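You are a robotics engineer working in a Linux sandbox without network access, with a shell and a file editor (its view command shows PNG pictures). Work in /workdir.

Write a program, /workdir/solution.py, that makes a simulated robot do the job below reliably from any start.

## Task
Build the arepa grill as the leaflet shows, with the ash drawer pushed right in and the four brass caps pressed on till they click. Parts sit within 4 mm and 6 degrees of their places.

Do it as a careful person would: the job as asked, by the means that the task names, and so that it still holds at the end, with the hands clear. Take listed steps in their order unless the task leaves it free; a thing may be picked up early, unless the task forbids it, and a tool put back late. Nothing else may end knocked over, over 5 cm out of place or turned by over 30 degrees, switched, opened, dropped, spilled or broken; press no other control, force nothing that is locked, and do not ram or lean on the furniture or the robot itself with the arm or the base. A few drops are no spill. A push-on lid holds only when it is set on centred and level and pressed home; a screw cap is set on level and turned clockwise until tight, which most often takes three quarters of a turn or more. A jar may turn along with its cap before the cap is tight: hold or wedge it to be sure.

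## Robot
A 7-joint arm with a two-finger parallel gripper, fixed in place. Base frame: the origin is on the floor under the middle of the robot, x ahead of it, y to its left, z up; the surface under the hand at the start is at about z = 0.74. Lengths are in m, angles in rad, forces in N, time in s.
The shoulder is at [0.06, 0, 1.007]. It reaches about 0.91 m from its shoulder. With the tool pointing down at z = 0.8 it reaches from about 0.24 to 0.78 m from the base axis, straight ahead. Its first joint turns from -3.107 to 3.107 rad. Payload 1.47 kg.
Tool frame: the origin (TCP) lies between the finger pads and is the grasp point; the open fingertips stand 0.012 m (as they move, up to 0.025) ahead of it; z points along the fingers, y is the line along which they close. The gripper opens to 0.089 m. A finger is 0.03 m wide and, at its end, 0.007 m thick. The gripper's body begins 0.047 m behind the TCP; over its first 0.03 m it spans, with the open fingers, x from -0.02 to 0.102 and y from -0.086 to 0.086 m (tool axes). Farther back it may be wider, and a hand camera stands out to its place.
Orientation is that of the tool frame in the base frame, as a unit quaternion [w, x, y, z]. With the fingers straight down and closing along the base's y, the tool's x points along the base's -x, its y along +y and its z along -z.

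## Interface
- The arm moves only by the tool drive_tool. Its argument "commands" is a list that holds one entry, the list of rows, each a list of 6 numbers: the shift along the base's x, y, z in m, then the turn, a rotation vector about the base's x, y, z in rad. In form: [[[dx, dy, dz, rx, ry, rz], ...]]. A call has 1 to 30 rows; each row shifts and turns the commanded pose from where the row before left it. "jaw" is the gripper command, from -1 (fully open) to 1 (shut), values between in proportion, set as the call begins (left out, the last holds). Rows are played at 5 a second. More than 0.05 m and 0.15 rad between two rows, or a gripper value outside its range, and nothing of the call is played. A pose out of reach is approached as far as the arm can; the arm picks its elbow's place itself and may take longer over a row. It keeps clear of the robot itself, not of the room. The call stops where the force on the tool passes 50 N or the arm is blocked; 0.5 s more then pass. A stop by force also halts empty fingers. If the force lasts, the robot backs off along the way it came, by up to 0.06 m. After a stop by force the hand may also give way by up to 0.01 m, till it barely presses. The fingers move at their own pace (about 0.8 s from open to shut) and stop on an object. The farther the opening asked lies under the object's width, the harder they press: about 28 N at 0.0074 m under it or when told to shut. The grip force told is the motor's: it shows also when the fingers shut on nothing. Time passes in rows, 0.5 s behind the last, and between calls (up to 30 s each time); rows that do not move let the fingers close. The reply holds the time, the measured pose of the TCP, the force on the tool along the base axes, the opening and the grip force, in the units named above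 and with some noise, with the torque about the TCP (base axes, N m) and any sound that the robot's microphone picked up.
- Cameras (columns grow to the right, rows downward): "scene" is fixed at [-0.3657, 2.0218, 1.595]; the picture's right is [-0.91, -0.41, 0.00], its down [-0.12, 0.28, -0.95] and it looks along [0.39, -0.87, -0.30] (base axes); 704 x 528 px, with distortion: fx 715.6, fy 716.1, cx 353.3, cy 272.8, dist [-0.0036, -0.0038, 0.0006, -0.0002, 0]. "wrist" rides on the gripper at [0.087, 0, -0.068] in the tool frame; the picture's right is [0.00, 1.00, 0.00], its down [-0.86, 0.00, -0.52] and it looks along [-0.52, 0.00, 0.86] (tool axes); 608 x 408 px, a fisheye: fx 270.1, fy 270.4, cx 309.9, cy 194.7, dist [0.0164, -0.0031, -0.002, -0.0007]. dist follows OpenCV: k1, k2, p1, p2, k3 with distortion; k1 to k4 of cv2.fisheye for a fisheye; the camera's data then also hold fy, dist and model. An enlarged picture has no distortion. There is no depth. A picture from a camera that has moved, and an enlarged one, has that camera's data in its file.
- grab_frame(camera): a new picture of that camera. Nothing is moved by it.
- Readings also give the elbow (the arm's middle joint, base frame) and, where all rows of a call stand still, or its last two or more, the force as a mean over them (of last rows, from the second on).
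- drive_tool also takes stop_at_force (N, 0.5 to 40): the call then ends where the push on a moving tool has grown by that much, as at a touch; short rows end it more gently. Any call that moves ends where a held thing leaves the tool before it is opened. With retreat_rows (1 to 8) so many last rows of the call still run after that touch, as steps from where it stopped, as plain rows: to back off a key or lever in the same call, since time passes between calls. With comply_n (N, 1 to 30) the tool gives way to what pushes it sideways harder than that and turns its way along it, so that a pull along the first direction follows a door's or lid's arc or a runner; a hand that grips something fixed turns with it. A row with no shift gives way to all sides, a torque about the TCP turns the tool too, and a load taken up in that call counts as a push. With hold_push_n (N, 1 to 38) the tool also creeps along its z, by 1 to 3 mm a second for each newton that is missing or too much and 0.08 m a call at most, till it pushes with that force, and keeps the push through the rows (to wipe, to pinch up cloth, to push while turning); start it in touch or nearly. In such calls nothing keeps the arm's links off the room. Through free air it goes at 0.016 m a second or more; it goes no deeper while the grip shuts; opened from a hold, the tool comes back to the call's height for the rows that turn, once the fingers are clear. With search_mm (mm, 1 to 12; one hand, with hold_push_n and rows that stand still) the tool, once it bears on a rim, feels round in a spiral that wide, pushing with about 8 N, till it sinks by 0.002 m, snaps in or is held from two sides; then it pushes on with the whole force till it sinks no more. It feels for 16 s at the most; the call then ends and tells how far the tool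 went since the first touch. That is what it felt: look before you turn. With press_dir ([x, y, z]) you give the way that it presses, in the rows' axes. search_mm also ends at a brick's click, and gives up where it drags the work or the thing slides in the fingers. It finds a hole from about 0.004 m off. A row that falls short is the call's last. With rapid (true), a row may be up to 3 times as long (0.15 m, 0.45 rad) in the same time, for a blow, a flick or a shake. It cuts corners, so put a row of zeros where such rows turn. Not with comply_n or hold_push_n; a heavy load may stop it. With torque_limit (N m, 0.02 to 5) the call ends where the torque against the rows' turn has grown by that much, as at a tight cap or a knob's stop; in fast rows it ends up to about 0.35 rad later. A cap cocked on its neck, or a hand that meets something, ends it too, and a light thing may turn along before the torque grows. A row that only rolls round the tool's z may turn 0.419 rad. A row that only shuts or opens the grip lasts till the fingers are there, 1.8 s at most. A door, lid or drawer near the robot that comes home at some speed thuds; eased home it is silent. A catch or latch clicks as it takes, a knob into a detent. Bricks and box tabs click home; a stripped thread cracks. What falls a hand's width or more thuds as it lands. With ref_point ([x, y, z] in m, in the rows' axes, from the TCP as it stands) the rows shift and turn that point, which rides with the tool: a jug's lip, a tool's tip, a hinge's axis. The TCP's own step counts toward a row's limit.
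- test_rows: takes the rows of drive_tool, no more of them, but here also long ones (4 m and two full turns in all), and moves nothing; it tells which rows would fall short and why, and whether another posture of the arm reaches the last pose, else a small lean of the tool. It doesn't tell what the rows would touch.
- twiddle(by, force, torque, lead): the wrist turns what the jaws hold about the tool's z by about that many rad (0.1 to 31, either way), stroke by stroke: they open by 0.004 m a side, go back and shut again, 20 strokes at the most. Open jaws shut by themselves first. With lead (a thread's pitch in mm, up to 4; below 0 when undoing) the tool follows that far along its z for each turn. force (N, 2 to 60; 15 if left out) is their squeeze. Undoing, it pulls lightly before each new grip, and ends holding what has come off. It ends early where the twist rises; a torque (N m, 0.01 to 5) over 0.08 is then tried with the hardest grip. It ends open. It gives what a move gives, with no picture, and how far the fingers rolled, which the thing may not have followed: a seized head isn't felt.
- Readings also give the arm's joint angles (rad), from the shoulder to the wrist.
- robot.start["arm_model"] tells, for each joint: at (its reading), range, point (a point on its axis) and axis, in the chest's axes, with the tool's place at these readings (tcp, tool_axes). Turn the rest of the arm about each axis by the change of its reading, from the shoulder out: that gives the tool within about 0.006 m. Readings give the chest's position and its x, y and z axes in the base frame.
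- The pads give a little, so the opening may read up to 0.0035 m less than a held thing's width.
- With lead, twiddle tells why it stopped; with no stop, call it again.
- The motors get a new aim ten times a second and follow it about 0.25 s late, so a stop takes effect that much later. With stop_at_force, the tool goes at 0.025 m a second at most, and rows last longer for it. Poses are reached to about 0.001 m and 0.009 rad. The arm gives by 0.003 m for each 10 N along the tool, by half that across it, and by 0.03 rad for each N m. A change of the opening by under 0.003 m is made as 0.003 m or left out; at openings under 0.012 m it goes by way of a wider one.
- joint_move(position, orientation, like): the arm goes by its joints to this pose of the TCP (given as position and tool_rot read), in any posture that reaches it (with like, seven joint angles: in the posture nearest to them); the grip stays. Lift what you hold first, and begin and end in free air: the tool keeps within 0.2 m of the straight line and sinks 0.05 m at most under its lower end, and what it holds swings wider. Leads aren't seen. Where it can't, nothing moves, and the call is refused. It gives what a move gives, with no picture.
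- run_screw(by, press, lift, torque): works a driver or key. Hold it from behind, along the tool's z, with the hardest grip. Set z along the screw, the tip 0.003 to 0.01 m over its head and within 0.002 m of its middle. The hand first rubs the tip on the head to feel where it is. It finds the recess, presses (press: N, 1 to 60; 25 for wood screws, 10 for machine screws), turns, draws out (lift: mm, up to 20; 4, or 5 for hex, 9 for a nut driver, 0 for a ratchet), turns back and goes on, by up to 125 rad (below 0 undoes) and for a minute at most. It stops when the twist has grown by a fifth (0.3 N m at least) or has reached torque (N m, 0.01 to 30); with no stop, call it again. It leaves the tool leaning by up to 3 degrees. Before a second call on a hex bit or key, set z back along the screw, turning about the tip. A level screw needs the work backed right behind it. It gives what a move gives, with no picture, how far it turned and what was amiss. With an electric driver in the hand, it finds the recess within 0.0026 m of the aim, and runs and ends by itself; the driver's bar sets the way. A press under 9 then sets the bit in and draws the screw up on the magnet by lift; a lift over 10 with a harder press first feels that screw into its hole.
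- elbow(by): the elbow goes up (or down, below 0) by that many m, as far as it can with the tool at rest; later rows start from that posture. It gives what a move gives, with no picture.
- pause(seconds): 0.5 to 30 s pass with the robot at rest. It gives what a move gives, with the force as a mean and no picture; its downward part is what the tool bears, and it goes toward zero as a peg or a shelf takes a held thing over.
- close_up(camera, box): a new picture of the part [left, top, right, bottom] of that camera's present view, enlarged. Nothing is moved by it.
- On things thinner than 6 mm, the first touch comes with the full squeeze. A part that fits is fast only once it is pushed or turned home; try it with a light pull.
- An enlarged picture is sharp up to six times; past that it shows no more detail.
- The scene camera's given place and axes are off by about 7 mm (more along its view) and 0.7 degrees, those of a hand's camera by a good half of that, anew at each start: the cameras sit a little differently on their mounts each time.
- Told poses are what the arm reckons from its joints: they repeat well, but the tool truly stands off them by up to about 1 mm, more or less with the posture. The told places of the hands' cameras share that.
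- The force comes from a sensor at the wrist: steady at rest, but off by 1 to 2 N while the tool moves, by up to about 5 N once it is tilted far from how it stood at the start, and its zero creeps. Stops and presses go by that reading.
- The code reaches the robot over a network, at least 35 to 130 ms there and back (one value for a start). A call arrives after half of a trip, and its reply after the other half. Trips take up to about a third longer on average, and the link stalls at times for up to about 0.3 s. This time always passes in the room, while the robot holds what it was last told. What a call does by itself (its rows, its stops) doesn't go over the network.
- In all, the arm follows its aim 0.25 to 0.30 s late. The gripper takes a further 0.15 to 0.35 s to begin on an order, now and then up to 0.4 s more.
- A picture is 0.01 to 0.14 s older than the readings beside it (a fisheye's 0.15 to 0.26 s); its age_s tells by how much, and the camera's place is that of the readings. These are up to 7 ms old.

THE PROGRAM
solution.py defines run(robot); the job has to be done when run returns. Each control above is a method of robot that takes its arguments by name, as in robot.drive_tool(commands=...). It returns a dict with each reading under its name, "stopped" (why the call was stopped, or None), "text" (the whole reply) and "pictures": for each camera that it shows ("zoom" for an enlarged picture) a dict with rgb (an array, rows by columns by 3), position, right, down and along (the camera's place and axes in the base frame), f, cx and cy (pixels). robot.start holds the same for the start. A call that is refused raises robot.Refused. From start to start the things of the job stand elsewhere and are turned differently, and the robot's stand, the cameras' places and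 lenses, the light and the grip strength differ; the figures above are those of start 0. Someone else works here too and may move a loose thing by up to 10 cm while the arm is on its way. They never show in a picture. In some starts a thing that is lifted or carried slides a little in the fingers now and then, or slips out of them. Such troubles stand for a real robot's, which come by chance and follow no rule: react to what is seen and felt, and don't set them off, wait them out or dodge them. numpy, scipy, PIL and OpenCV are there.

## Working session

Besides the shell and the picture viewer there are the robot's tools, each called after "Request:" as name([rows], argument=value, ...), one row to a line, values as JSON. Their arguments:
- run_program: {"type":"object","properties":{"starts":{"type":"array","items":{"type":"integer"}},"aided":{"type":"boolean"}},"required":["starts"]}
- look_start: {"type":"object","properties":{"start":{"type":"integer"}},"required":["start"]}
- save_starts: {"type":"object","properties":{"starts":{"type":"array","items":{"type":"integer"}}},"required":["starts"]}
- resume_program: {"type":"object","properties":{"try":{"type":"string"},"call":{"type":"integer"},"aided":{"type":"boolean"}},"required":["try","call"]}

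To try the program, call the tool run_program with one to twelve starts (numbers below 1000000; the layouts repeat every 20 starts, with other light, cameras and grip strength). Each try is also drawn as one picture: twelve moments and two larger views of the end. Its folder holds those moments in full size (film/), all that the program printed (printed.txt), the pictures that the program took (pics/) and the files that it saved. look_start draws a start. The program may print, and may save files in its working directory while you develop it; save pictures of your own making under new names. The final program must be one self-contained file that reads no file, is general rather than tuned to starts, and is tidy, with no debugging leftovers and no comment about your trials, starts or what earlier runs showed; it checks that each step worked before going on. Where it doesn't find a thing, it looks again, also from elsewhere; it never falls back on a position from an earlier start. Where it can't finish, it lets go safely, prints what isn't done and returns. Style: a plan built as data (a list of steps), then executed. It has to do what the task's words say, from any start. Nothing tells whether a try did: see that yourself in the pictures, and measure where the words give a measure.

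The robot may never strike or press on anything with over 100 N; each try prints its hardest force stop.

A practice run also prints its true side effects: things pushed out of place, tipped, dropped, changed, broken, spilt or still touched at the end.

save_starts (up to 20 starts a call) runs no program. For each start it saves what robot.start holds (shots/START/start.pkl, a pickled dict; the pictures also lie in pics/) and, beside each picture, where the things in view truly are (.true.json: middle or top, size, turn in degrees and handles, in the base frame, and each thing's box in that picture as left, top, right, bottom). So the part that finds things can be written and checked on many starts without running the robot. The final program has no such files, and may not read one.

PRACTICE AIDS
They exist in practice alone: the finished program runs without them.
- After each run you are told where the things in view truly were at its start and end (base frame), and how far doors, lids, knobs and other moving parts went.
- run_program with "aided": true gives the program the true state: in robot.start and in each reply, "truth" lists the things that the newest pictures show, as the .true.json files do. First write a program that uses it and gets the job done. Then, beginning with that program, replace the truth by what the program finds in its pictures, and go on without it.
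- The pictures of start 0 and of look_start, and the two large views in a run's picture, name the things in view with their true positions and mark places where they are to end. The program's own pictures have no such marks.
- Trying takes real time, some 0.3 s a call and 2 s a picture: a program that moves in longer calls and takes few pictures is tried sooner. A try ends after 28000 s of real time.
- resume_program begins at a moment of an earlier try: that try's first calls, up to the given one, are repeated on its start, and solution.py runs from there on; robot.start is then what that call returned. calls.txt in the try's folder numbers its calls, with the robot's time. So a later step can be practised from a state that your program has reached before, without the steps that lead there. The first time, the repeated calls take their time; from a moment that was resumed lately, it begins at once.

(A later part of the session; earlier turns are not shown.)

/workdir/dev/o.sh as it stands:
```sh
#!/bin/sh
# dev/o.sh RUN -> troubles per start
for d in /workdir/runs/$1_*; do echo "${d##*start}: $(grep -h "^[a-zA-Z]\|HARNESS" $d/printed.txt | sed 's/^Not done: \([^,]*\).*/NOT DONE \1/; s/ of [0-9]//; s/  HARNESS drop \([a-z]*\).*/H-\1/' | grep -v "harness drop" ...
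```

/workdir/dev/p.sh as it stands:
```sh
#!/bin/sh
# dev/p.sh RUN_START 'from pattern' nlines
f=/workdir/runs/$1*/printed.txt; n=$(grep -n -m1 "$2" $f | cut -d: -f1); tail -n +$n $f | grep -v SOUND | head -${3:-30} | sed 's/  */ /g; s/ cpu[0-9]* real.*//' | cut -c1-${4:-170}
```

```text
                                                                                                                                                                                                                                                                                                                                                                                                                                                                                                                                                                                                                                                                                                                                                                                                                                                                                                                                                                                                                                                                                                                                                                                                                                                                                                                                                                                                                                                                                                                                                                                                                                                                                                                                                                                                                                                                                                                                                                                                                                                                                                                                                                                             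                                                                                                                                                                                                                                                                                                                                                                 END c652 t1493 cpu262 real2210 rss477

start 171: the program ran to its end; ended at 1294 s after 591 calls; force stops 0; side effects: ag end is still touched; picture: runs/024_start171/film.png
truly, at the start (base frame, m): grill base middle [0.61, 0.035, 0.757], turned 55.0 degrees; grooved corner post middle [0.435, 0.39, 0.813], turned -90.0 degrees; grooved corner post middle [0.435, 0.336, 0.813], turned -90.0 degrees; grooved corner post middle [0.435, 0.282, 0.813], turned -90.0 degrees; grooved corner post middle [0.435, 0.228, 0.813], turned -90.0 degrees; notched side panel middle [0.689, 0.315, 0.797], turned -90.0 degrees; ledged end panel middle [0.584, 0.315, 0.797], turned -90.0 degrees; notched side panel middle [0.639, 0.315, 0.797], turned -90.0 degrees; ledged end panel middle [0.531, 0.315, 0.797], turned -90.0 degrees; ash drawer middle [0.79, -0.434, 0.749], turned 86.0 degrees; charcoal grate middle [0.622, -0.202, 0.762], turned -1.0 degrees; grill bar middle [0.399, -0.368, 0.765], turned 0.0 degrees; grill bar middle [0.427, -0.368, 0.765], turned 0.0 degrees; grill bar middle [0.453, -0.368, 0.765], turned 0.0 degrees; grill bar middle [0.481, -0.368, 0.765], turned 0.0 degrees; grill bar middle [0.509, -0.368, 0.765], turned 0.0 degrees
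truly, at the end (base frame, m): grill base middle [0.588, 0.025, 0.757], turned -63.0 degrees; grooved corner post middle [0.573, -0.1, 0.815], turned -153.0 degrees; grooved corner post middle [0.478, 0.087, 0.815], turned -63.0 degrees; grooved corner post middle [0.698, -0.036, 0.815], turned -63.0 degrees; grooved corner post middle [0.602, 0.151, 0.815], turned -63.0 degrees; notched side panel middle [0.526, -0.006, 0.821], turned 117.0 degrees; ledged end panel middle [0.584, 0.315, 0.797], turned -90.0 degrees; notched side panel middle [0.65, 0.057, 0.821], turned 117.0 degrees; ledged end panel middle [0.178, -0.035, 0.101], turned -153.0 degrees; ash drawer middle [0.79, -0.434, 0.749], turned 86.0 degrees; charcoal grate middle [0.671, -0.211, 0.762], turned 29.0 degrees; grill bar middle [0.399, -0.368, 0.765], turned 0.0 degrees; grill bar middle [0.427, -0.368, 0.765], turned 0.0 degrees; grill bar middle [0.453, -0.368, 0.765], turned 0.0 degrees; grill bar middle [0.481, -0.368, 0.765], turned 0.0 degrees; grill bar middle [0.509, -0.368, 0.765], turned 0.0 degrees
                                                                                                                                                                                                                                                                                                                                                                                                                                                                                                                                                                                                                                                                                                                                                                                                                                                                                                                                                                                                                                                                                                                                                                                                                                                                                                                                                  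                                                                                                                                                                                                                                                                                                                                                                                                                                                                                                                                                                                                                                                                                                                                                                                                                                                                                                                                                                                                                                                                                                                                                                                                            END c591 t1294 cpu362 real2018 rss460
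```

```bash
cd /workdir; dev/o.sh 024; echo '## 168'; dev/p.sh 024_start168 '== side panel 1' 22 180; echo '## 171'; dev/p.sh 024_start171 '== end panel 1' 26 180; echo '## 160'; grep -n -B3 -A3 "passe\|force on" runs/024_start160/printed.txt | cut -c1-220 | head -20
```

```text
160: post 4: the arm was stopped on its way; unfolds 6
161:  unfolds 4
162:  unfolds 5
163:  unfolds 5
164:  unfolds 4
165: base: the fingers did not close on the part; unfolds 5
166:  unfolds 4
167:  unfolds 4
168: post 1: the post is not seen in the fingers;post 1: the post is not seen in its place;side panel 1: the arm was stopped on its way;3x side panel 1: the fingers did not close on the part;side panel 1: the side panel slipped out of the fingers;side panel 1: the fingers did not close on the part;NOT DONE side panel 1; unfolds 5
169: finding the parts: not all the caps were found;cap 2: the fingers met something; unfolds 5
170: 2x base: the arm was stopped on its way; unfolds 8
171: end panel 1: the end panel did not go down;end panel 1: the end panel slipped out of the fingers;4x end panel 1: the end panel was not found;NOT DONE end panel 1; unfolds 8
## 168
== side panel 1 of 2 c277 t566
 take side panel [587.4 165.0 749.8] cost 0.0 lean 0 w 3 stretch 0.483 roll -73
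 s75 c280 side panel sup 0.82/133 d[-0.9 -2.4 -0.3][-1.4 -0.0 -0.1]
 c286 t584 at [592.9 129.2 950.5] F[0.1 0.4 0.3] w0.0 stopped in row 6: the held thing left the tool; the commanded pose is now the measured one 
side panel 1 of 2: the arm was stopped on its way
 HUNT side panel c287 t585 from [594 129 911]
 views 3: 0.55 [615 184 62] t25 | 0.47 [615 184 62] t155 | 0.39* [629 -124 81] t0
 views 6: 0.72 [615 184 62] t25 | 0.59 [615 184 62] t155
== side panel 1 of 2 c300 t612
 shove side panel c300 caution 1.00
 c304 t638 at [614.5 80.0 826.5] F[-0.6 1.0 0.2] w0.0 touch 
 HUNT side panel c305 t640 from [614 203 802]
 views 3: 0.64* [616 201 61] t24 | 0.50 [616 201 61] t156 | 0.30* [615 185 62] t24
 views 6: 0.80* [616 200 60] t24 | 0.60 [616 200 60] t156 | 0.34* [615 185 63] t24
 take side panel [597.0 198.4 757.1] cost 7.5 lean 30 w 3 stretch 0.612 roll -66
 s76 c321 side panel sup 0.84/74 d[0.5 -0.3 -0.1][0.0 0.0 -0.0]
side panel 1 of 2: the fingers did not close on the part
 HUNT side panel c328 t695 from [616 200 800]
 views 3: 0.66* [617 201 60] t21 | 0.57 [617 201 62] t159 | 0.32* [630 -124 81] t0
 views 6: 0.80* [616 201 61] t21 | 0.62 [616 201 61] t159
== side panel 1 of 2 c341 t721
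 take side panel [599.5 198.9 756.6] cost 7.5 lean 28 w 3 stretch 0.599 roll 115
## 171
== end panel 1 of 2 c248 t467
 take end panel [531.3 315.3 750.0] cost 0.0 lean 0 w 3 stretch 0.497 roll -56
 s63 c250 end panel sup 0.84/203 d[0.1 1.6 0.1][1.6 -0.2 0.0]
 s64 c257 end panel (held) sup 0.55>0.55>0.59>0.48/88 d[-0.1 0.1 -0.0][-0.2 0.0 0.8]
 s65 c257 end panel (held) sup 0.57/86 d[0.0 0.1 -9.1][-0.1 0.1 0.8]
 s66 c257 end panel (held) sup 0.70/72 d[-0.2 0.1 2.3][-2.5 -0.1 0.6]
 s67 c257 base sup 0.77/585 d[-1.4 0.5 0.0][0.0 0.0 -0.4]
 c259 t491 at [540.8 119.5 978.4] F[-0.6 -0.7 -2.4] w3.2 touch 
end panel 1 of 2: the end panel did not go down
 square up c260
 c264 t502 at [389.7 -30.2 876.7] F[0.3 -0.2 -3.6] w3.2 touch 
 c266 t506 at [389.9 -30.4 827.3] F[0.1 -0.3 -0.5] w8.0 None {'heard': 'thud, thud'} 
 new keys {'heard': 'thud, thud'}
end panel 1 of 2: the end panel slipped out of the fingers
 HUNT end panel c268 t508 from [390 -30 788]
 views 3: 0.35 [372 78 58] t89 | 0.35 [371 83 56] t91 | 0.30* [389 -30 48] t0
 views 6: 0.41 [373 -26 39] t35 | 0.39 [371 100 59] t92 | 0.34* [389 -30 48] t0
 views 9: 0.18 [375 101 61] t93 | 0.16 [375 82 68] t89 | 0.11 [375 98 65] t92
 views 12: 0.34 [390 -31 47] t8 | 0.31 [369 -149 59] t88 | 0.30 [376 -116 59] t95
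 views 15: 0.29* [530 315 57] t2 | 0.27* [540 121 81] t0 | 0.26 [381 -30 50] t7
 views 18: 0.37 [797 5 62] t89 | 0.31 [395 -29 46] t2 | 0.23 [790 -106 77] t118
 views 21: 0.37 [385 -37 48] t5 | 0.34 [540 121 82] t4 | 0.20 [807 -157 64] t87
 views 24: 0.33* [540 120 81] t0 | 0.32 [793 91 68] t81 | 0.29 [391 -31 47] t2
 views 27: 0.36 [346 -474 46] t166 | 0.36 [348 -477 50] t6 | 0.27 [343 -531 52] t179
 views 30: 0.35 [341 445 64] t89 | 0.34* [540 121 81] t0 | 0.31 [340 387 64] t90
 views 33: 0.06 [772 -551 18] t44 | 0.00* [390 -30 48] t0 | 0.00* [531 315 57] t2
## 160
79-== post 4 of 4 c164 t309 cpu34 real444 rss289
80-  take post [434.3 390.7 752.1] cost 0.0 lean 0 w 22 stretch 0.475 roll -44
81-  s52 c166 post sup 0.94/549 d[1.0 0.1 0.5][-0.0 -0.1 -0.1]
82:    c170 t322 at [444.6 380.4 896.4] F[-4.1 -1.8 1.2] w8.1 stopped in row 6: the force on the tool passed its limit at 51 N (the readings are from after the stop); the commanded pose is now the measured one  
83-    new keys {'stops so far': '1, the hardest at 51 N'}
84-post 4 of 4: the arm was stopped on its way
85-  HUNT post c171 t324 from [442 381 855]
```

```bash
cd /workdir && ls && wc -l src/*.py
```

```text
__pycache__
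data
dev
mk.sh
mont.py
pics
runs
shots
show.py
solution.py
src
start0
   177 src/10_geom.py
   140 src/20_models.py
   222 src/30_vision.py
   151 src/35_bench.py
   232 src/37_search.py
   203 src/40_arm.py
   514 src/45_scene.py
   725 src/50_job.py
  2364 total
```

```bash
cd /workdir && cat src/50_job.py
```

```text
# -------------------------------------------------------------------------------------- the job

BENCH_HEIGHT = 0.74
CRUISE = 0.165
DRAWER_PUSH = grips((0, -93.3, 5), [-90], 0, 0, (-18,))[0].pose


def spreads(*rows):
    """Expected shifts (millimetres) and turns (degrees) of a thing: the usual ones, then wider ones."""
    return np.array(rows) * np.repeat([MM, DEG], 3)


FROM_ABOVE = spreads([7, 7, 0, 0, 0, 3.5], [16, 16, 0, 0, 0, 8])
UNDERFOOT = spreads([2.5, 2.5, 0, 0, 0, 1.2], [8, 8, 0, 0, 0, 4])
LYING = spreads([4, 4, 1, 0, 0, 2], [12, 12, 1, 0, 0, 6])
STANDING = spreads([3, 3, 0.7, 1.2, 0.7, 1.5], [5, 5, 3, 3, 2, 3])
CRADLED = spreads([0.8, 1.5, 0.3, 0, 0, 0.3], [2, 3, 1, 0.5, 0, 1])
IN_HAND = spreads([1.2, 0.7, 1.5, 0.7, 0.6, 0.7], [1.2, 0.7, 9, 0.7, 0.6, 0.7], [4, 0.7, 4, 1, 3, 1], [9, 0.7, 9, 1, 9, 1])
HINGED = spreads([1.5, 2, 2, 4, 1.5, 1])[0]
AT_REST = {"post": STANDING, "side panel": STANDING, "end panel": STANDING, "bar": CRADLED,
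           "drawer": LYING, "grate": LYING, "cap": LYING * [1, 1, 1, 0, 0, 0]}
SEARCH_PLACES = np.array(list(itertools.product((0.42, 0.68), (-0.5, -0.25, 0, 0.25, 0.5))))


def lies_in(pose, seat):
    distance, angle = apart(pose, seat)
    return distance < 4 * MM and angle < 5 * DEG


def between_rails(pose):
    """Whether the drawer, so posed in the base, can be pushed the rest of its way."""
    aside, out, above = np.abs(pose - DRAWER_SEAT)[:3, 3]
    return aside < 8 * MM and out < DRAWER_RUN - 10 * MM and above < 12 * MM and apart(pose, DRAWER_SEAT)[1] < 10 * DEG


class Builder:
    """Carries out the steps of the plan."""

    def __init__(self, robot):
        self.arm, self.scene = Arm(robot), Scene(BENCH_HEIGHT)
        self.base, self.fitted = None, []
        # The part that is being dealt with, its grip, where it was and what carried it, and its seat in the base.
        self.part = self.held_by = self.taken_from = self.taken_off = self.seat = None
        self.astray = False

    # ------------------------------------------------------------------------------ getting about

    def raised(self, tool, clearance=CRUISE):
        """The pose, lifted till the hand is so far above the bench."""
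        lowest = arm_points(tool, self.arm.opening)[0][:, 2].min()
        return pulled_in(shift(z=max(self.scene.height + clearance - lowest, 0)) @ tool)

    def detour(self, goal):
        """Poses by which a small held part goes round other things, among which it would be hard to get at if it fell."""
        held, direct = self.held, self.arm.poses_through([goal], 0.5)
        if not held or held.shape.radius > 70 * MM:
            return []
        grasp = held.local @ shift(*held.shape.middle)
        corners = over_bare_bench(self.scene, held.middle(), (goal @ grasp)[:3, 3], without=[held])
        run, low = np.cumsum(np.linalg.norm(np.diff(corners, axis=0), axis=1)), min(self.arm.aim[2, 3], goal[2, 3])
        tools = [direct[round(part / run[-1] * (len(direct) - 1))] for part in run[:-1]]
        return [shift(*corner - (tool @ grasp)[:2, 3], low - tool[2, 3]) @ tool for corner, tool in zip(corners[1:], tools)]

    def crossing(self, goal):
        """Poses that lead from above the tool to above a goal. The empty hand goes over the whole kit; a
        part is carried no higher than the things on its way demand."""
        arm, scene, held = self.arm, self.scene, self.held
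        poses = np.array([pulled_in(pose) for pose in arm.poses_through([*self.detour(goal), goal], 0.6 if held else 0.9)])
        floor = np.maximum(cv2.dilate(scene.relief(without=[held]), disc(20 * MM)) + 20 * MM, 0 if held else CRUISE)
        load = apply(held.local, held.shape.skin(8 * MM)) if held else np.zeros((0, 3))
        ways = [np.vstack([arm_points(pose, arm.opening)[0], apply(pose, load)]) for pose in poses]
        lacking = np.array([(scene.height + values_at(floor, way) - way[:, 2]).max() for way in ways])
        lacking[[0, -1]] = np.maximum(lacking[[0, -1]], 0)
        least = poses[:, 2, 3] + lacking
        arch = np.minimum(np.maximum.accumulate(least), np.maximum.accumulate(least[::-1])[::-1])
        count = np.arange(len(arch))
        poses[:, 2, 3] = (arch - 25 * MM * np.maximum(np.abs(count - count[:, None]) - 1, 0)).max(axis=1)
        return [pulled_in(pose) for pose in poses]

    def travel(self, goal, opening=None):
        """Rises, crosses the bench, and comes down to a pose."""
        arm = self.arm
        if arm.cramped or arm.twisted and not self.held:
            self.unfold()
        if self.held:
            opening = None
            arm.lift_elbow()
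        if opening is not None and abs(opening - arm.opening) > 2 * MM:
            arm.move(self.raised(arm.aim))
        arm.move(*self.crossing(goal), goal, pace=0.9 if self.held else 1.0, opening=opening)

    def unfold(self):
        """Rises well clear of the bench, bit by bit if a joint is at its end, and gives the arm its plainest posture."""
        arm = self.arm
        for _ in range(30):
            with suppress(OutOfReach):
                arm.move(self.raised(arm.aim), self.raised(arm.aim, 0.34 if self.held else 0.28))
                out = bearing(arm.pose)
                return arm.unfold(hand(apply(flat(*SHOULDER[:2], self.scene.height, out), [0.44, 0, 0.35]), out))
            arm.lift_elbow()
        raise Trouble("the arm cannot rise")

    def vantage(self, pose, height):
        """A pose from which the camera looks down on a place; the more steeply, the farther out it is."""
        out = bearing(pose)
        lean = np.interp(np.linalg.norm(pose[:2, 3] - SHOULDER[:2]), [0.33, 0.5], [0, CAMERA_SLANT])
        spot = apply(flat(*pose[:2, 3], self.scene.height, out), [-0.02 - 0.09 * lean, 0, height])
        return self.raised(hand(spot, out, lean))

    def three_sides(self, place):
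        """Poses from which the camera looks down on a place from three sides."""
        out = np.linalg.norm(place[:2] - SHOULDER[:2])
        middle = flat(*SHOULDER[:2], 0, bearing(shift(*place))) @ shift(x=np.clip(out, 0.47, 0.7))
        return [self.vantage(middle @ shift(*offset), 0.24) for offset in ((0, 0.11), (-0.1 if out > 0.6 else 0.1, 0), (0, -0.11))]

    def standpoint(self, part, tool):
        """Where to look at a part from, with the fingers drawn back to this pose: a panel is hard to judge edge-on."""
        sides = [shift(z=12 * MM) @ tool @ shift(y=y) for y in (-40 * MM, 40 * MM) if part.name in PANELS]
        sides = [side for side in sides if self.scene.room(side, self.held_by.opening, self.scene.solids()) > 0]
        return min(filter(within_reach, sides), key=lambda side: abs(stretch(side) - 0.4), default=tool)

    # ------------------------------------------------------------------------------------ looking

    def sight(self, thing, view, choices, pivot=None):
        """Fits a thing, with all that it carries, to a view; tells how surely it is there, if at all."""
        shape, others = self.scene.group_shape(thing), self.scene.solids(without=self.scene.group(thing))
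        best, gain = Fit(thing.pose, 0.0, 0), 0.14 if thing is self.held else 0.07
        for spread in choices:
            if best.support < PLAINLY_SEEN:
                found = fit(shape, thing.pose, [view], spread, others, pivot)
                best = found if found.support > best.support + gain else best
        if best.support > thing.least_support:
            thing.pose = best.pose
            return best.support
        return 0.0

    def close_up(self, thing, margin=8):
        return self.arm.look_at(np.vstack([other.corners() for other in self.scene.group(thing)]), margin)

    def sight_part(self, part):
        """Whether a part is seen from here, about where it should be."""
        if part.carrier is None:
            return self.sight(part, self.close_up(part), LYING, level_axes(part.shape, part.pose))
        return self.sight(part, self.close_up(part), AT_REST[part.name])

    def glance(self, thing, turns=(0,)):
        """Whether a thing lies on the bench about where it was, after one of the turns, as seen from here."""
        view, last, found = self.close_up(thing, 14), thing.pose, []
        for angle in turns:
            thing.pose = last @ turn(z=angle * DEG)
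            found.append((self.sight(thing, view, FROM_ABOVE, level_axes(thing.shape, thing.pose)), thing.pose))
        support, thing.pose = max(found, key=lambda pair: pair[0])
        return support > 0

    def inspect(self, thing, turns=(0,)):
        """The same, as seen from right above it."""
        self.travel(self.vantage(thing.pose, 0.26 if thing is self.base and self.fitted else 0.22), FULL_OPENING)
        return self.glance(thing, turns)

    def tour(self, stations, look):
        """The views that look gives at each of the stations, from the nearer end on."""
        views, nearer_last = [], apart(self.arm.pose, stations[-1])[0] < apart(self.arm.pose, stations[0])[0]
        for station in stations[::-1] if nearer_last else stations:
            self.travel(station, FULL_OPENING)
            views.append(look())
        return views

    def scan(self):
        """Views of the whole bench from above."""
        stations = [hand((0.52, y, self.scene.height + 0.37), 0, CAMERA_SLANT) for y in np.linspace(0.44, -0.44, 5)]
        return self.tour(stations, self.arm.look)

    def locate(self, thing, turns=(0,)):
        """Finds a thing on the bench: where it was, else round about, else anywhere."""
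        last, others = thing.pose, self.scene.solids(without=self.scene.group(thing))
        if self.inspect(thing, turns):
            return
        if thing.name in RESTS:
            return self.hunt(thing)
        for look_round in (lambda: [self.arm.look()], self.scan):
            found = Bench(look_round(), self.scene.height).find(thing.name, self.scene.group_shape(thing), others)
            for thing.pose in sorted(found[:4], key=lambda pose: apart(pose, last)[0] > 0.15)[:3]:
                if self.inspect(thing, LOOKALIKES.get(thing.name, [0])):
                    return
        thing.pose = last
        raise Trouble(f"the {thing.name} was not found")

    def finds_round(self, finder, place, guesses):
        """What may be a lost part round a place, each seen closely, the likeliest first."""
        for finds in finder.likeliest(self.tour(self.three_sides(place), self.arm.look), place, guesses):
            middle = apply(finds[0].pose, finder.shape.middle)
            around = middle + (finder.shape.radius + 20 * MM) * box(1, 1, 0)
            yield finder.surest(finds, self.tour(self.three_sides(middle), lambda: self.arm.look_at(around)))

    def hunt(self, part, guesses=()):
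        """Finds a part that has fallen or been moved, however it lies: round where it was, else farther off.
        A doubtful find ends the search only as long as no grip on the part has failed."""
        finder, last = Finder(self.scene, part), part.middle()[:2]
        farther = [place for place in SEARCH_PLACES if values_at(self.scene.to_edge, place) > -50 * MM]
        best, least, plain = None, 0.52, False
        for place in last, *sorted(farther, key=lambda place: np.linalg.norm(place - last)):
            for find in self.finds_round(finder, place, [part.pose, *guesses]):
                score = find.support + find.merit - (0 if place is last else 0.15)
                if find.support > 0.35 and score > least:
                    best, least, plain = find, score, find.support + find.merit > 0.8
                if plain:
                    break
            if plain or best and place is last and not part.failed_grips.total():
                break
        if not best:
            raise Trouble(f"the {part.name} was not found")
        sunk = max(self.scene.height - apply(best.pose, part.shape.corners)[:, 2].min(), 0)
        part.carrier, part.local, part.least_support = None, shift(z=sunk) @ best.pose, min(SEEN, best.support - 0.15)

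    def look_round_base(self):
        """Makes sure of where the base is, and of the loose parts near it."""
        self.locate(self.base)
        near = [part for part in self.scene.named("grate", "cap", "drawer")
                if part.carrier is None and apart(part.pose, self.base.pose)[0] < 0.3]
        for part in [part for part in near if not self.glance(part)]:
            self.locate(part)

    def calibrate(self):
        """Learns how the camera sits on the hand, and, by touch, how high the bench is."""
        arm, base, views = self.arm, self.base, []
        out = bearing(base.pose)
        for yaw, lean in ((-90 * DEG, 0), (0, 0), (90 * DEG, 0), (0, CAMERA_SLANT)):
            spot = apply(flat(*base.pose[:3, 3], out + yaw), [-0.02 - 0.04 * lean, 0, 0.22 - 0.05 * lean])
            self.travel(pulled_in(hand(spot, out + yaw, lean)), FULL_OPENING)
            views.append(self.close_up(base, 14))
        _, base.pose, support = fit_mount(views, base.shape, base.pose)
        if support < SEEN:
            raise Trouble("the base is not where it was")
        touch = hand(apply(base.pose, [0, 0, PLATE_TOP * MM + fingertip(0)]), out)
        self.travel(shift(z=15 * MM) @ touch, 0.0)
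        untouched = arm.feel(shift(z=-7 * MM) @ touch, 4, stride=1.5 * MM)
        error = arm.pose[2, 3] - touch[2, 3]
        arm.move(shift(z=40 * MM) @ touch)
        if untouched or abs(error) > 6 * MM:
            raise Trouble("the base was not felt where it was seen")
        self.scene.height += error
        arm.mount_error, base.pose, _ = fit_mount(views, base.shape, shift(z=error) @ base.pose)

    def survey(self):
        """Finds all the parts, and what else is on the bench."""
        scene = self.scene = Scene(self.scene.height)

        def add(name):
            for pose in bench.find(name, loaded_shape(name, PACKED.get(name, ())), scene.solids()):
                thing = Thing(name, pose)
                scene.things += [thing, *(Thing(part, pose @ place, thing) for part, place in PACKED.get(name, ()))]
                return thing
            raise Trouble(f"the {name} was not found")

        views = self.scan()
        bench = Bench(views, scene.height)
        self.base = add("base")
        self.calibrate()
        for view in views:
            view.pose = view.told @ self.arm.mount_error
        bench = Bench(views, scene.height)
        found = [add(name) for name in ("rack", "grate", "drawer", "holder")]
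        caps = bench.caps(scene.solids())[:4]
        if len(caps) < 4:
            raise Trouble("not all the caps were found")
        scene.things += [Thing("cap", pose) for pose in caps]
        top, clutter = bench.top_and_clutter(scene.solids())
        scene.to_edge, scene.to_clutter = distance_from(~top), distance_from(clutter)
        for thing in *found, self.base:
            self.locate(thing, LOOKALIKES.get(thing.name, [0]))

    # ------------------------------------------------------------------------ taking and leaving

    def reach_in(self, tool):
< truncated lines 276-426 >
...PANELS:
            return self.taken_from
        spots = free_spots(self.scene, part, RESTS[part.name][-1], working_area([self.base.pose])[1])
        moves = moves_to(self.scene, part, part.pose, spots, self.present_grip())
        return next((move.release for move in moves), self.taken_from)

    def recover(self):
        """Puts down a part that is of no use as it is held, and looks for one that has gone astray."""
        part, grip = self.part, self.held_by
        if self.lost_hold:
            part.hand_over(None)
            self.astray = True
            self.arm.grip(grip.opening)
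        elif self.held:
            part.failed_grips[id(grip)] += 2
            if self.seat is None or part.failed_grips[id(grip)] > (4 if part.name in PANELS else 2):
                self.astray = True
                self.put_down(self.resting_place(part))
            elif part.name in PANELS and grip.width < 4 * MM:
                self.square_up()
        if self.astray:
            self.hunt(part, [self.taken_from] + ([] if self.seat is None else [self.base.pose @ self.seat]))
            self.astray = False

    # ----------------------------------------------------------------------------------- the base

    def clear_way(self, route):
        """Moves loose parts out of the way of the base, of the drawer, and of the hand."""
        swept, beside = working_area(route)
        for part in self.scene.named("grate", "cap"):
            if part.carrier is None and (self.scene.cover([part]) & (swept | beside if part.name == "cap" else swept)).any():
                move = first_move(self.scene, part, swept | beside, lambda spot: True)
                if not move:
                    self.shove(part)
                    raise Trouble(f"the {part.name} could not be lifted out of the way")
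                self.shift_part(part, move)

    def drag(self, sense, leg):
        """Draws the base along a leg of its route, as far as one grip allows."""
        arm, base, scene = self.arm, self.base, self.scene
        others, way = scene.solids(without=scene.group(base)), unit(leg[-1][:3, 3] - leg[0][:3, 3])

        def merit(grip):
            tools = [pose @ grip.pose for pose in leg]
            free = list(itertools.takewhile(lambda tool: usable(scene, grip.opening, tool, others, 0), tools))
            lever = 0 if sense else np.cross(way, tools[0][:3, 3] - leg[0][:3, 3])[2]
            roll = max(abs(wrist_roll(tool)) for tool in tools)
            return len(free) - 20 * abs(lever) - 0.1 * roll - 10 * base.failed_grips[id(grip)], grip, free

        options = [merit(grip) for grip in rib_grips(sense) if usable(scene, grip.opening, base.pose @ grip.entry, scene.solids(), 0)]
        _, grip, tools = max(options, key=lambda option: option[0], default=(0, None, []))
        if len(tools) < 3:
            raise Trouble("the base cannot be gripped")
        self.travel(base.pose @ grip.entry @ BACK_OFF, grip.opening)
        if not self.sight(base, self.close_up(base), UNDERFOOT):
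            return
        self.reach_in(base.pose @ grip.entry)
        if not sense:
            self.pinch(grip)
            tools.append(shift(*7 * MM * unit(tools[-1][:3, 3] - tools[-3][:3, 3])) @ tools[-1])
        try:
            pressed = [shift(z=-2 * MM * abs(sense)) @ tool for tool in tools]
            arm.feel(pressed[0], 35)
            for first in range(1, len(pressed), 5):
                some = pressed[first:first + 5]
                rows = [step_between(*pair) / 2 for pair in zip([arm.aim, *some], some) for _ in range(2)]
                if not arm.drive(rows, stop_at_force=35) or sense and abs(arm.torque[2]) < 0.15:
                    break
            else:
                arm.drive([STILL] * 3)
        finally:
            moved = arm.pose @ inv(grip.pose)
            base.pose = flat(*moved[:2, 3], scene.height, yaw_of(moved))
            if sense:
                arm.feel(arm.aim @ inv(grip.pose) @ grip.entry, 15)
            self.open_and_leave(grip)
        distance, angle = apart(base.pose, leg[0])
        if distance < 6 * MM and angle < 2 * DEG:
            base.failed_grips[id(grip)] += 1
            raise Trouble("the base did not follow")

    def place_base(self):
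        """Brings the base to where the arm can work all round it, and clears the drawer's lane."""
        for number in range(1, 13):
            self.look_round_base()
            legs = base_route(self.scene, reluctance=0.5 * number)
            self.clear_way([self.base.pose, *(pose for _, leg in legs for pose in leg)])
            if not legs:
                return
            self.drag(*legs[0])
        raise Trouble("the base could not be brought into place")

    def clear_lane(self):
        self.look_round_base()
        self.clear_way([self.base.pose])

    # ---------------------------------------------------------------------------- fitting a part

    def at(self, seat, out=0.0, height=0.0):
        """The tool's pose that holds the part so far out of, and above, its seat."""
        return self.holding(self.base.pose @ shift(y=-out, z=height) @ seat)

    def short_of(self, seat):
        """How far the part still is from its seat, along the base's axes."""
        return (inv(self.base.pose) @ self.part.pose)[:3, 3] - seat[:3, 3]

    def line_up(self, seat, out, height):
        """Carries the held part to a pose off its seat, and sights it and the grill there."""
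        part, base = self.held, self.base
        self.travel(self.at(seat, out, height))
        around = np.vstack([apply(base.pose @ seat, part.shape.corners), part.corners()])
        view = self.arm.look_at(np.vstack([around + side for side in box(25, 25, 0) * MM]))
        self.check_hold(view)
        if not self.sight(base, view, UNDERFOOT, pivot=shift(*seat[:3, 3])):
            self.locate(base)
            raise Trouble("the base is not where it was")

    def lower_in(self, seat):
        """Lowers the held part into its seat, and lets go once it is felt to be there."""
        arm, part, mouth = self.arm, self.held, KINDS[self.held.name].mouth
        self.line_up(seat, 0, mouth + 20 * MM)
        arm.settle(self.at(seat, height=mouth + 10 * MM))
        if part.name not in PANELS or arm.feel(self.at(seat, height=mouth - 10 * MM), 4, stride=2 * MM):
            arm.feel(self.at(seat, height=-6 * MM), 10, stride=4 * MM)
        self.check_grip()
        short = self.short_of(seat)[2]
        if short > KINDS[part.name].play:
            arm.feel(shift(z=mouth + 20 * MM - short) @ arm.aim, 30)
            raise Trouble(f"the {part.name} did not go down")
        self.let_go(self.base)
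        self.check_place()

    def slide_in(self, seat):
        """Sets the drawer down before the grill, and runs it in between the rails."""
        arm = self.arm
        self.line_up(seat, DRAWER_RUN + 10 * MM, 100 * MM)
        arm.lift_elbow()
        arm.move(self.at(seat, DRAWER_RUN + 10 * MM, 30 * MM), pace=0.7)
        arm.settle(self.at(seat, DRAWER_RUN, 15 * MM))
        arm.feel(self.at(seat, DRAWER_RUN, 1 * MM), 4)
        arm.feel(self.at(seat, 6 * MM, 1 * MM), 10)
        self.check_grip()
        if -self.short_of(seat)[1] > KINDS["drawer"].play:
            arm.feel(self.at(seat, DRAWER_RUN + 10 * MM, 2 * MM), 30)
            raise Trouble("the drawer did not go in")
        self.let_go(self.base)

    def push(self, contact, way, run, force, done):
        """Pushes with shut fingers, from so far before the pose where they should meet resistance, deeper and
        deeper till done holds for how far before it they are; tells whether it came to that."""
        arm, start = self.arm, shift(*-run * way) @ contact
        if apart(arm.aim, start @ BACK_OFF)[0] > 60 * MM:
            self.travel(start @ BACK_OFF, 0.0)
        arm.move(start @ BACK_OFF, opening=0.0, pace=0.5)
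        arm.move(start, pace=0.4)
        for depth in 10 * MM, 20 * MM, 32 * MM:
            arm.feel(shift(*depth * way) @ contact, force, stride=2 * MM)
            home = done((contact[:3, 3] - arm.pose[:3, 3]) @ way)
            if home:
                break
        arm.move(start, start @ BACK_OFF, pace=0.4)
        return home

    def push_drawer(self):
        run = 25 * MM - self.short_of(self.seat)[1]
        if not self.push(self.base.pose @ self.seat @ DRAWER_PUSH, self.base.pose[:3, 1], run, 10, lambda short: short < 4 * MM):
            self.look_again("did not go right in")
        self.check_place()

    def press_cap(self):
        contact = hand(apply(self.base.pose @ self.seat, [0, 0, CAP_TOP * MM + fingertip(0)]), heading(self.arm.aim))
        if not self.push(contact, np.array([0, 0, -1.0]), 12 * MM, 40, lambda short: "snap" in self.arm.sounds):
            self.look_again("did not click")

    def look_again(self, fault):
        """Reports a fault of the part that is being fitted, and sees to it that the part is looked for."""
        self.astray = True
        self.locate(self.base)
        raise Trouble(f"the {self.part.name} {fault}")

    def spares(self, name):
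        """The parts of that name that are still to be fitted: one that is being dealt with, then the nearest."""
        return sorted((part for part in self.scene.named(name) if part not in self.fitted),
                      key=lambda part: (part is not self.part, np.linalg.norm(part.pose[:2, 3] - SHOULDER[:2])))

    def fetch(self, name, goals):
        """Takes a spare part with a grip that also serves at one of the goals; lays it more handily first, if need be."""
        scene, choices, kept_free = self.scene, KINDS[name].grips, working_area([self.base.pose])[1]
        bend = STRAINED if name in (*PANELS, "drawer") else WELL_BENT
        for _ in range(5):
            for part in self.spares(name):
                choice = choose_grip(scene, part, choices, goals, bend=bend)
                if choice:
                    self.seat = inv(self.base.pose) @ choice[1]
                    self.take(part, choice[0])
                    if apart(part.local, inv(choice[0].pose))[1] > 3 * DEG:
                        choice = choose_grip(scene, part, self.present_grip(), goals, bend=bend)
                        self.seat = choice and inv(self.base.pose) @ choice[1]
                        if not choice:
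                            raise Trouble(f"the {name} hangs askew")
                    return
                move = first_move(scene, part, kept_free, lambda spot: choose_grip(scene, part, choices, goals, spot, bend))
                if move:
                    self.shift_part(part, move)
                    break
            else:
                loose = [part for part in self.spares(name) if part.carrier is None]
                if not loose:
                    break
                self.shove(loose[0])
        raise Trouble(f"there is no grip for the {name}")

    def check_place(self):
        """Checks by sight that the part sits in its seat."""
        part = self.part
        part.carrier, part.local = self.base, self.seat
        if self.arm.opening < self.held_by.width:
            self.arm.grip(self.held_by.opening)
        self.arm.settle(self.standpoint(part, self.arm.aim))
        if not self.sight_part(part) or not lies_in(part.local, self.seat):
            self.look_again("is not seen in its place")
        part.local = self.seat

    def mount(self, name, seat, way, finish):
        """Brings a part to its seat in the given way, unless it has been found there after trouble, and finishes it."""
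        seats, found_in = [seat @ turn(z=angle * DEG) for angle in KINDS[name].turns], []
        if not self.held and self.part in self.spares(name):
            pose = inv(self.base.pose) @ self.part.pose
            found_in = [seat for seat in seats if lies_in(pose, seat) or name == "drawer" and between_rails(pose)]
        if found_in:
            self.seat = found_in[0]
        else:
            if not self.held:
                self.fetch(name, [self.base.pose @ seat for seat in seats])
            way(self, self.seat)
        if finish:
            finish(self)
        self.part.carrier, self.part.local = self.base, self.seat
        self.fitted.append(self.part)

    def withdraw(self):
        self.locate(self.base)

    def give_up(self):
        """Puts back what is held, and takes the hand out of the way."""
        with suppress(Trouble, self.arm.robot.Refused):
            if self.held and not self.lost_hold:
                self.put_down(self.taken_from, self.taken_off)
        with suppress(Trouble, self.arm.robot.Refused):
            self.arm.grip(min(self.arm.opening + 20 * MM, FULL_OPENING))
            self.arm.move(self.raised(self.arm.aim, 0.25), pace=0.5)

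    def attempt(self, step):
        """Carries out a step, and tries again after trouble till the same one keeps coming up; tells whether it was done."""
        troubles, self.scene.caution = Counter(), 1.0
        while max(troubles.values(), default=0) < 4 and troubles.total() < 12:
            try:
                self.recover()
                step.action(self, *step.arguments)
                return True
            except (Trouble, self.arm.robot.Refused) as trouble:
                print(f"{step.title}: {trouble}")
                troubles[str(trouble)] += 1
        return False


Step = namedtuple("Step", "title action arguments", defaults=[()])
POST_FOOT = SOCKET_TOP - TENON
CORNERS = [(x, y) for y in (SOCKET_Y, -SOCKET_Y) for x in (-SOCKET_X, SOCKET_X)]


def mounting(name, places, way, finish=None):
    """The steps that fit a part in each of the places."""
    return [Step(f"{name} {number} of {len(places)}", Builder.mount, (name, part_pose(*place), way, finish))
            for number, place in enumerate(places, 1)]


PLAN = [
    Step("unfolding the arm", Builder.unfold),
    Step("finding the parts", Builder.survey),
    Step("base", Builder.place_base),
    *mounting("post", [(x, y, POST_FOOT) for x, y in CORNERS], Builder.lower_in),
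    *mounting("side panel", [(0, y, SOCKET_TOP) for y in (SOCKET_Y, -SOCKET_Y)], Builder.lower_in),
    *mounting("end panel", [(x, 0, SOCKET_TOP, 90) for x in (-SOCKET_X, SOCKET_X)], Builder.lower_in),
    Step("clearing the drawer's lane", Builder.clear_lane),
    *mounting("drawer", [(0, STOP_Y - 2.5 - DRAWER_BACK, PLATE_TOP)], Builder.slide_in, Builder.push_drawer),
    *mounting("grate", [(0, 0, SOCKET_TOP + LEDGE_TOP)], Builder.lower_in),
    *mounting("bar", [(x, 0, SOCKET_TOP + NOTCH_FLOOR + 5) for x in NOTCHES], Builder.lower_in),
    *mounting("cap", [(x, y, POST_FOOT + POST_TOP) for x, y in CORNERS], Builder.lower_in, Builder.press_cap),
    Step("withdrawing", Builder.withdraw),
]


def run(robot):
    builder = Builder(robot)
    for number, step in enumerate(PLAN):
        if not builder.attempt(step):
            builder.give_up()
            print("Not done:", ", ".join(step.title for step in PLAN[number:]))
            return
```

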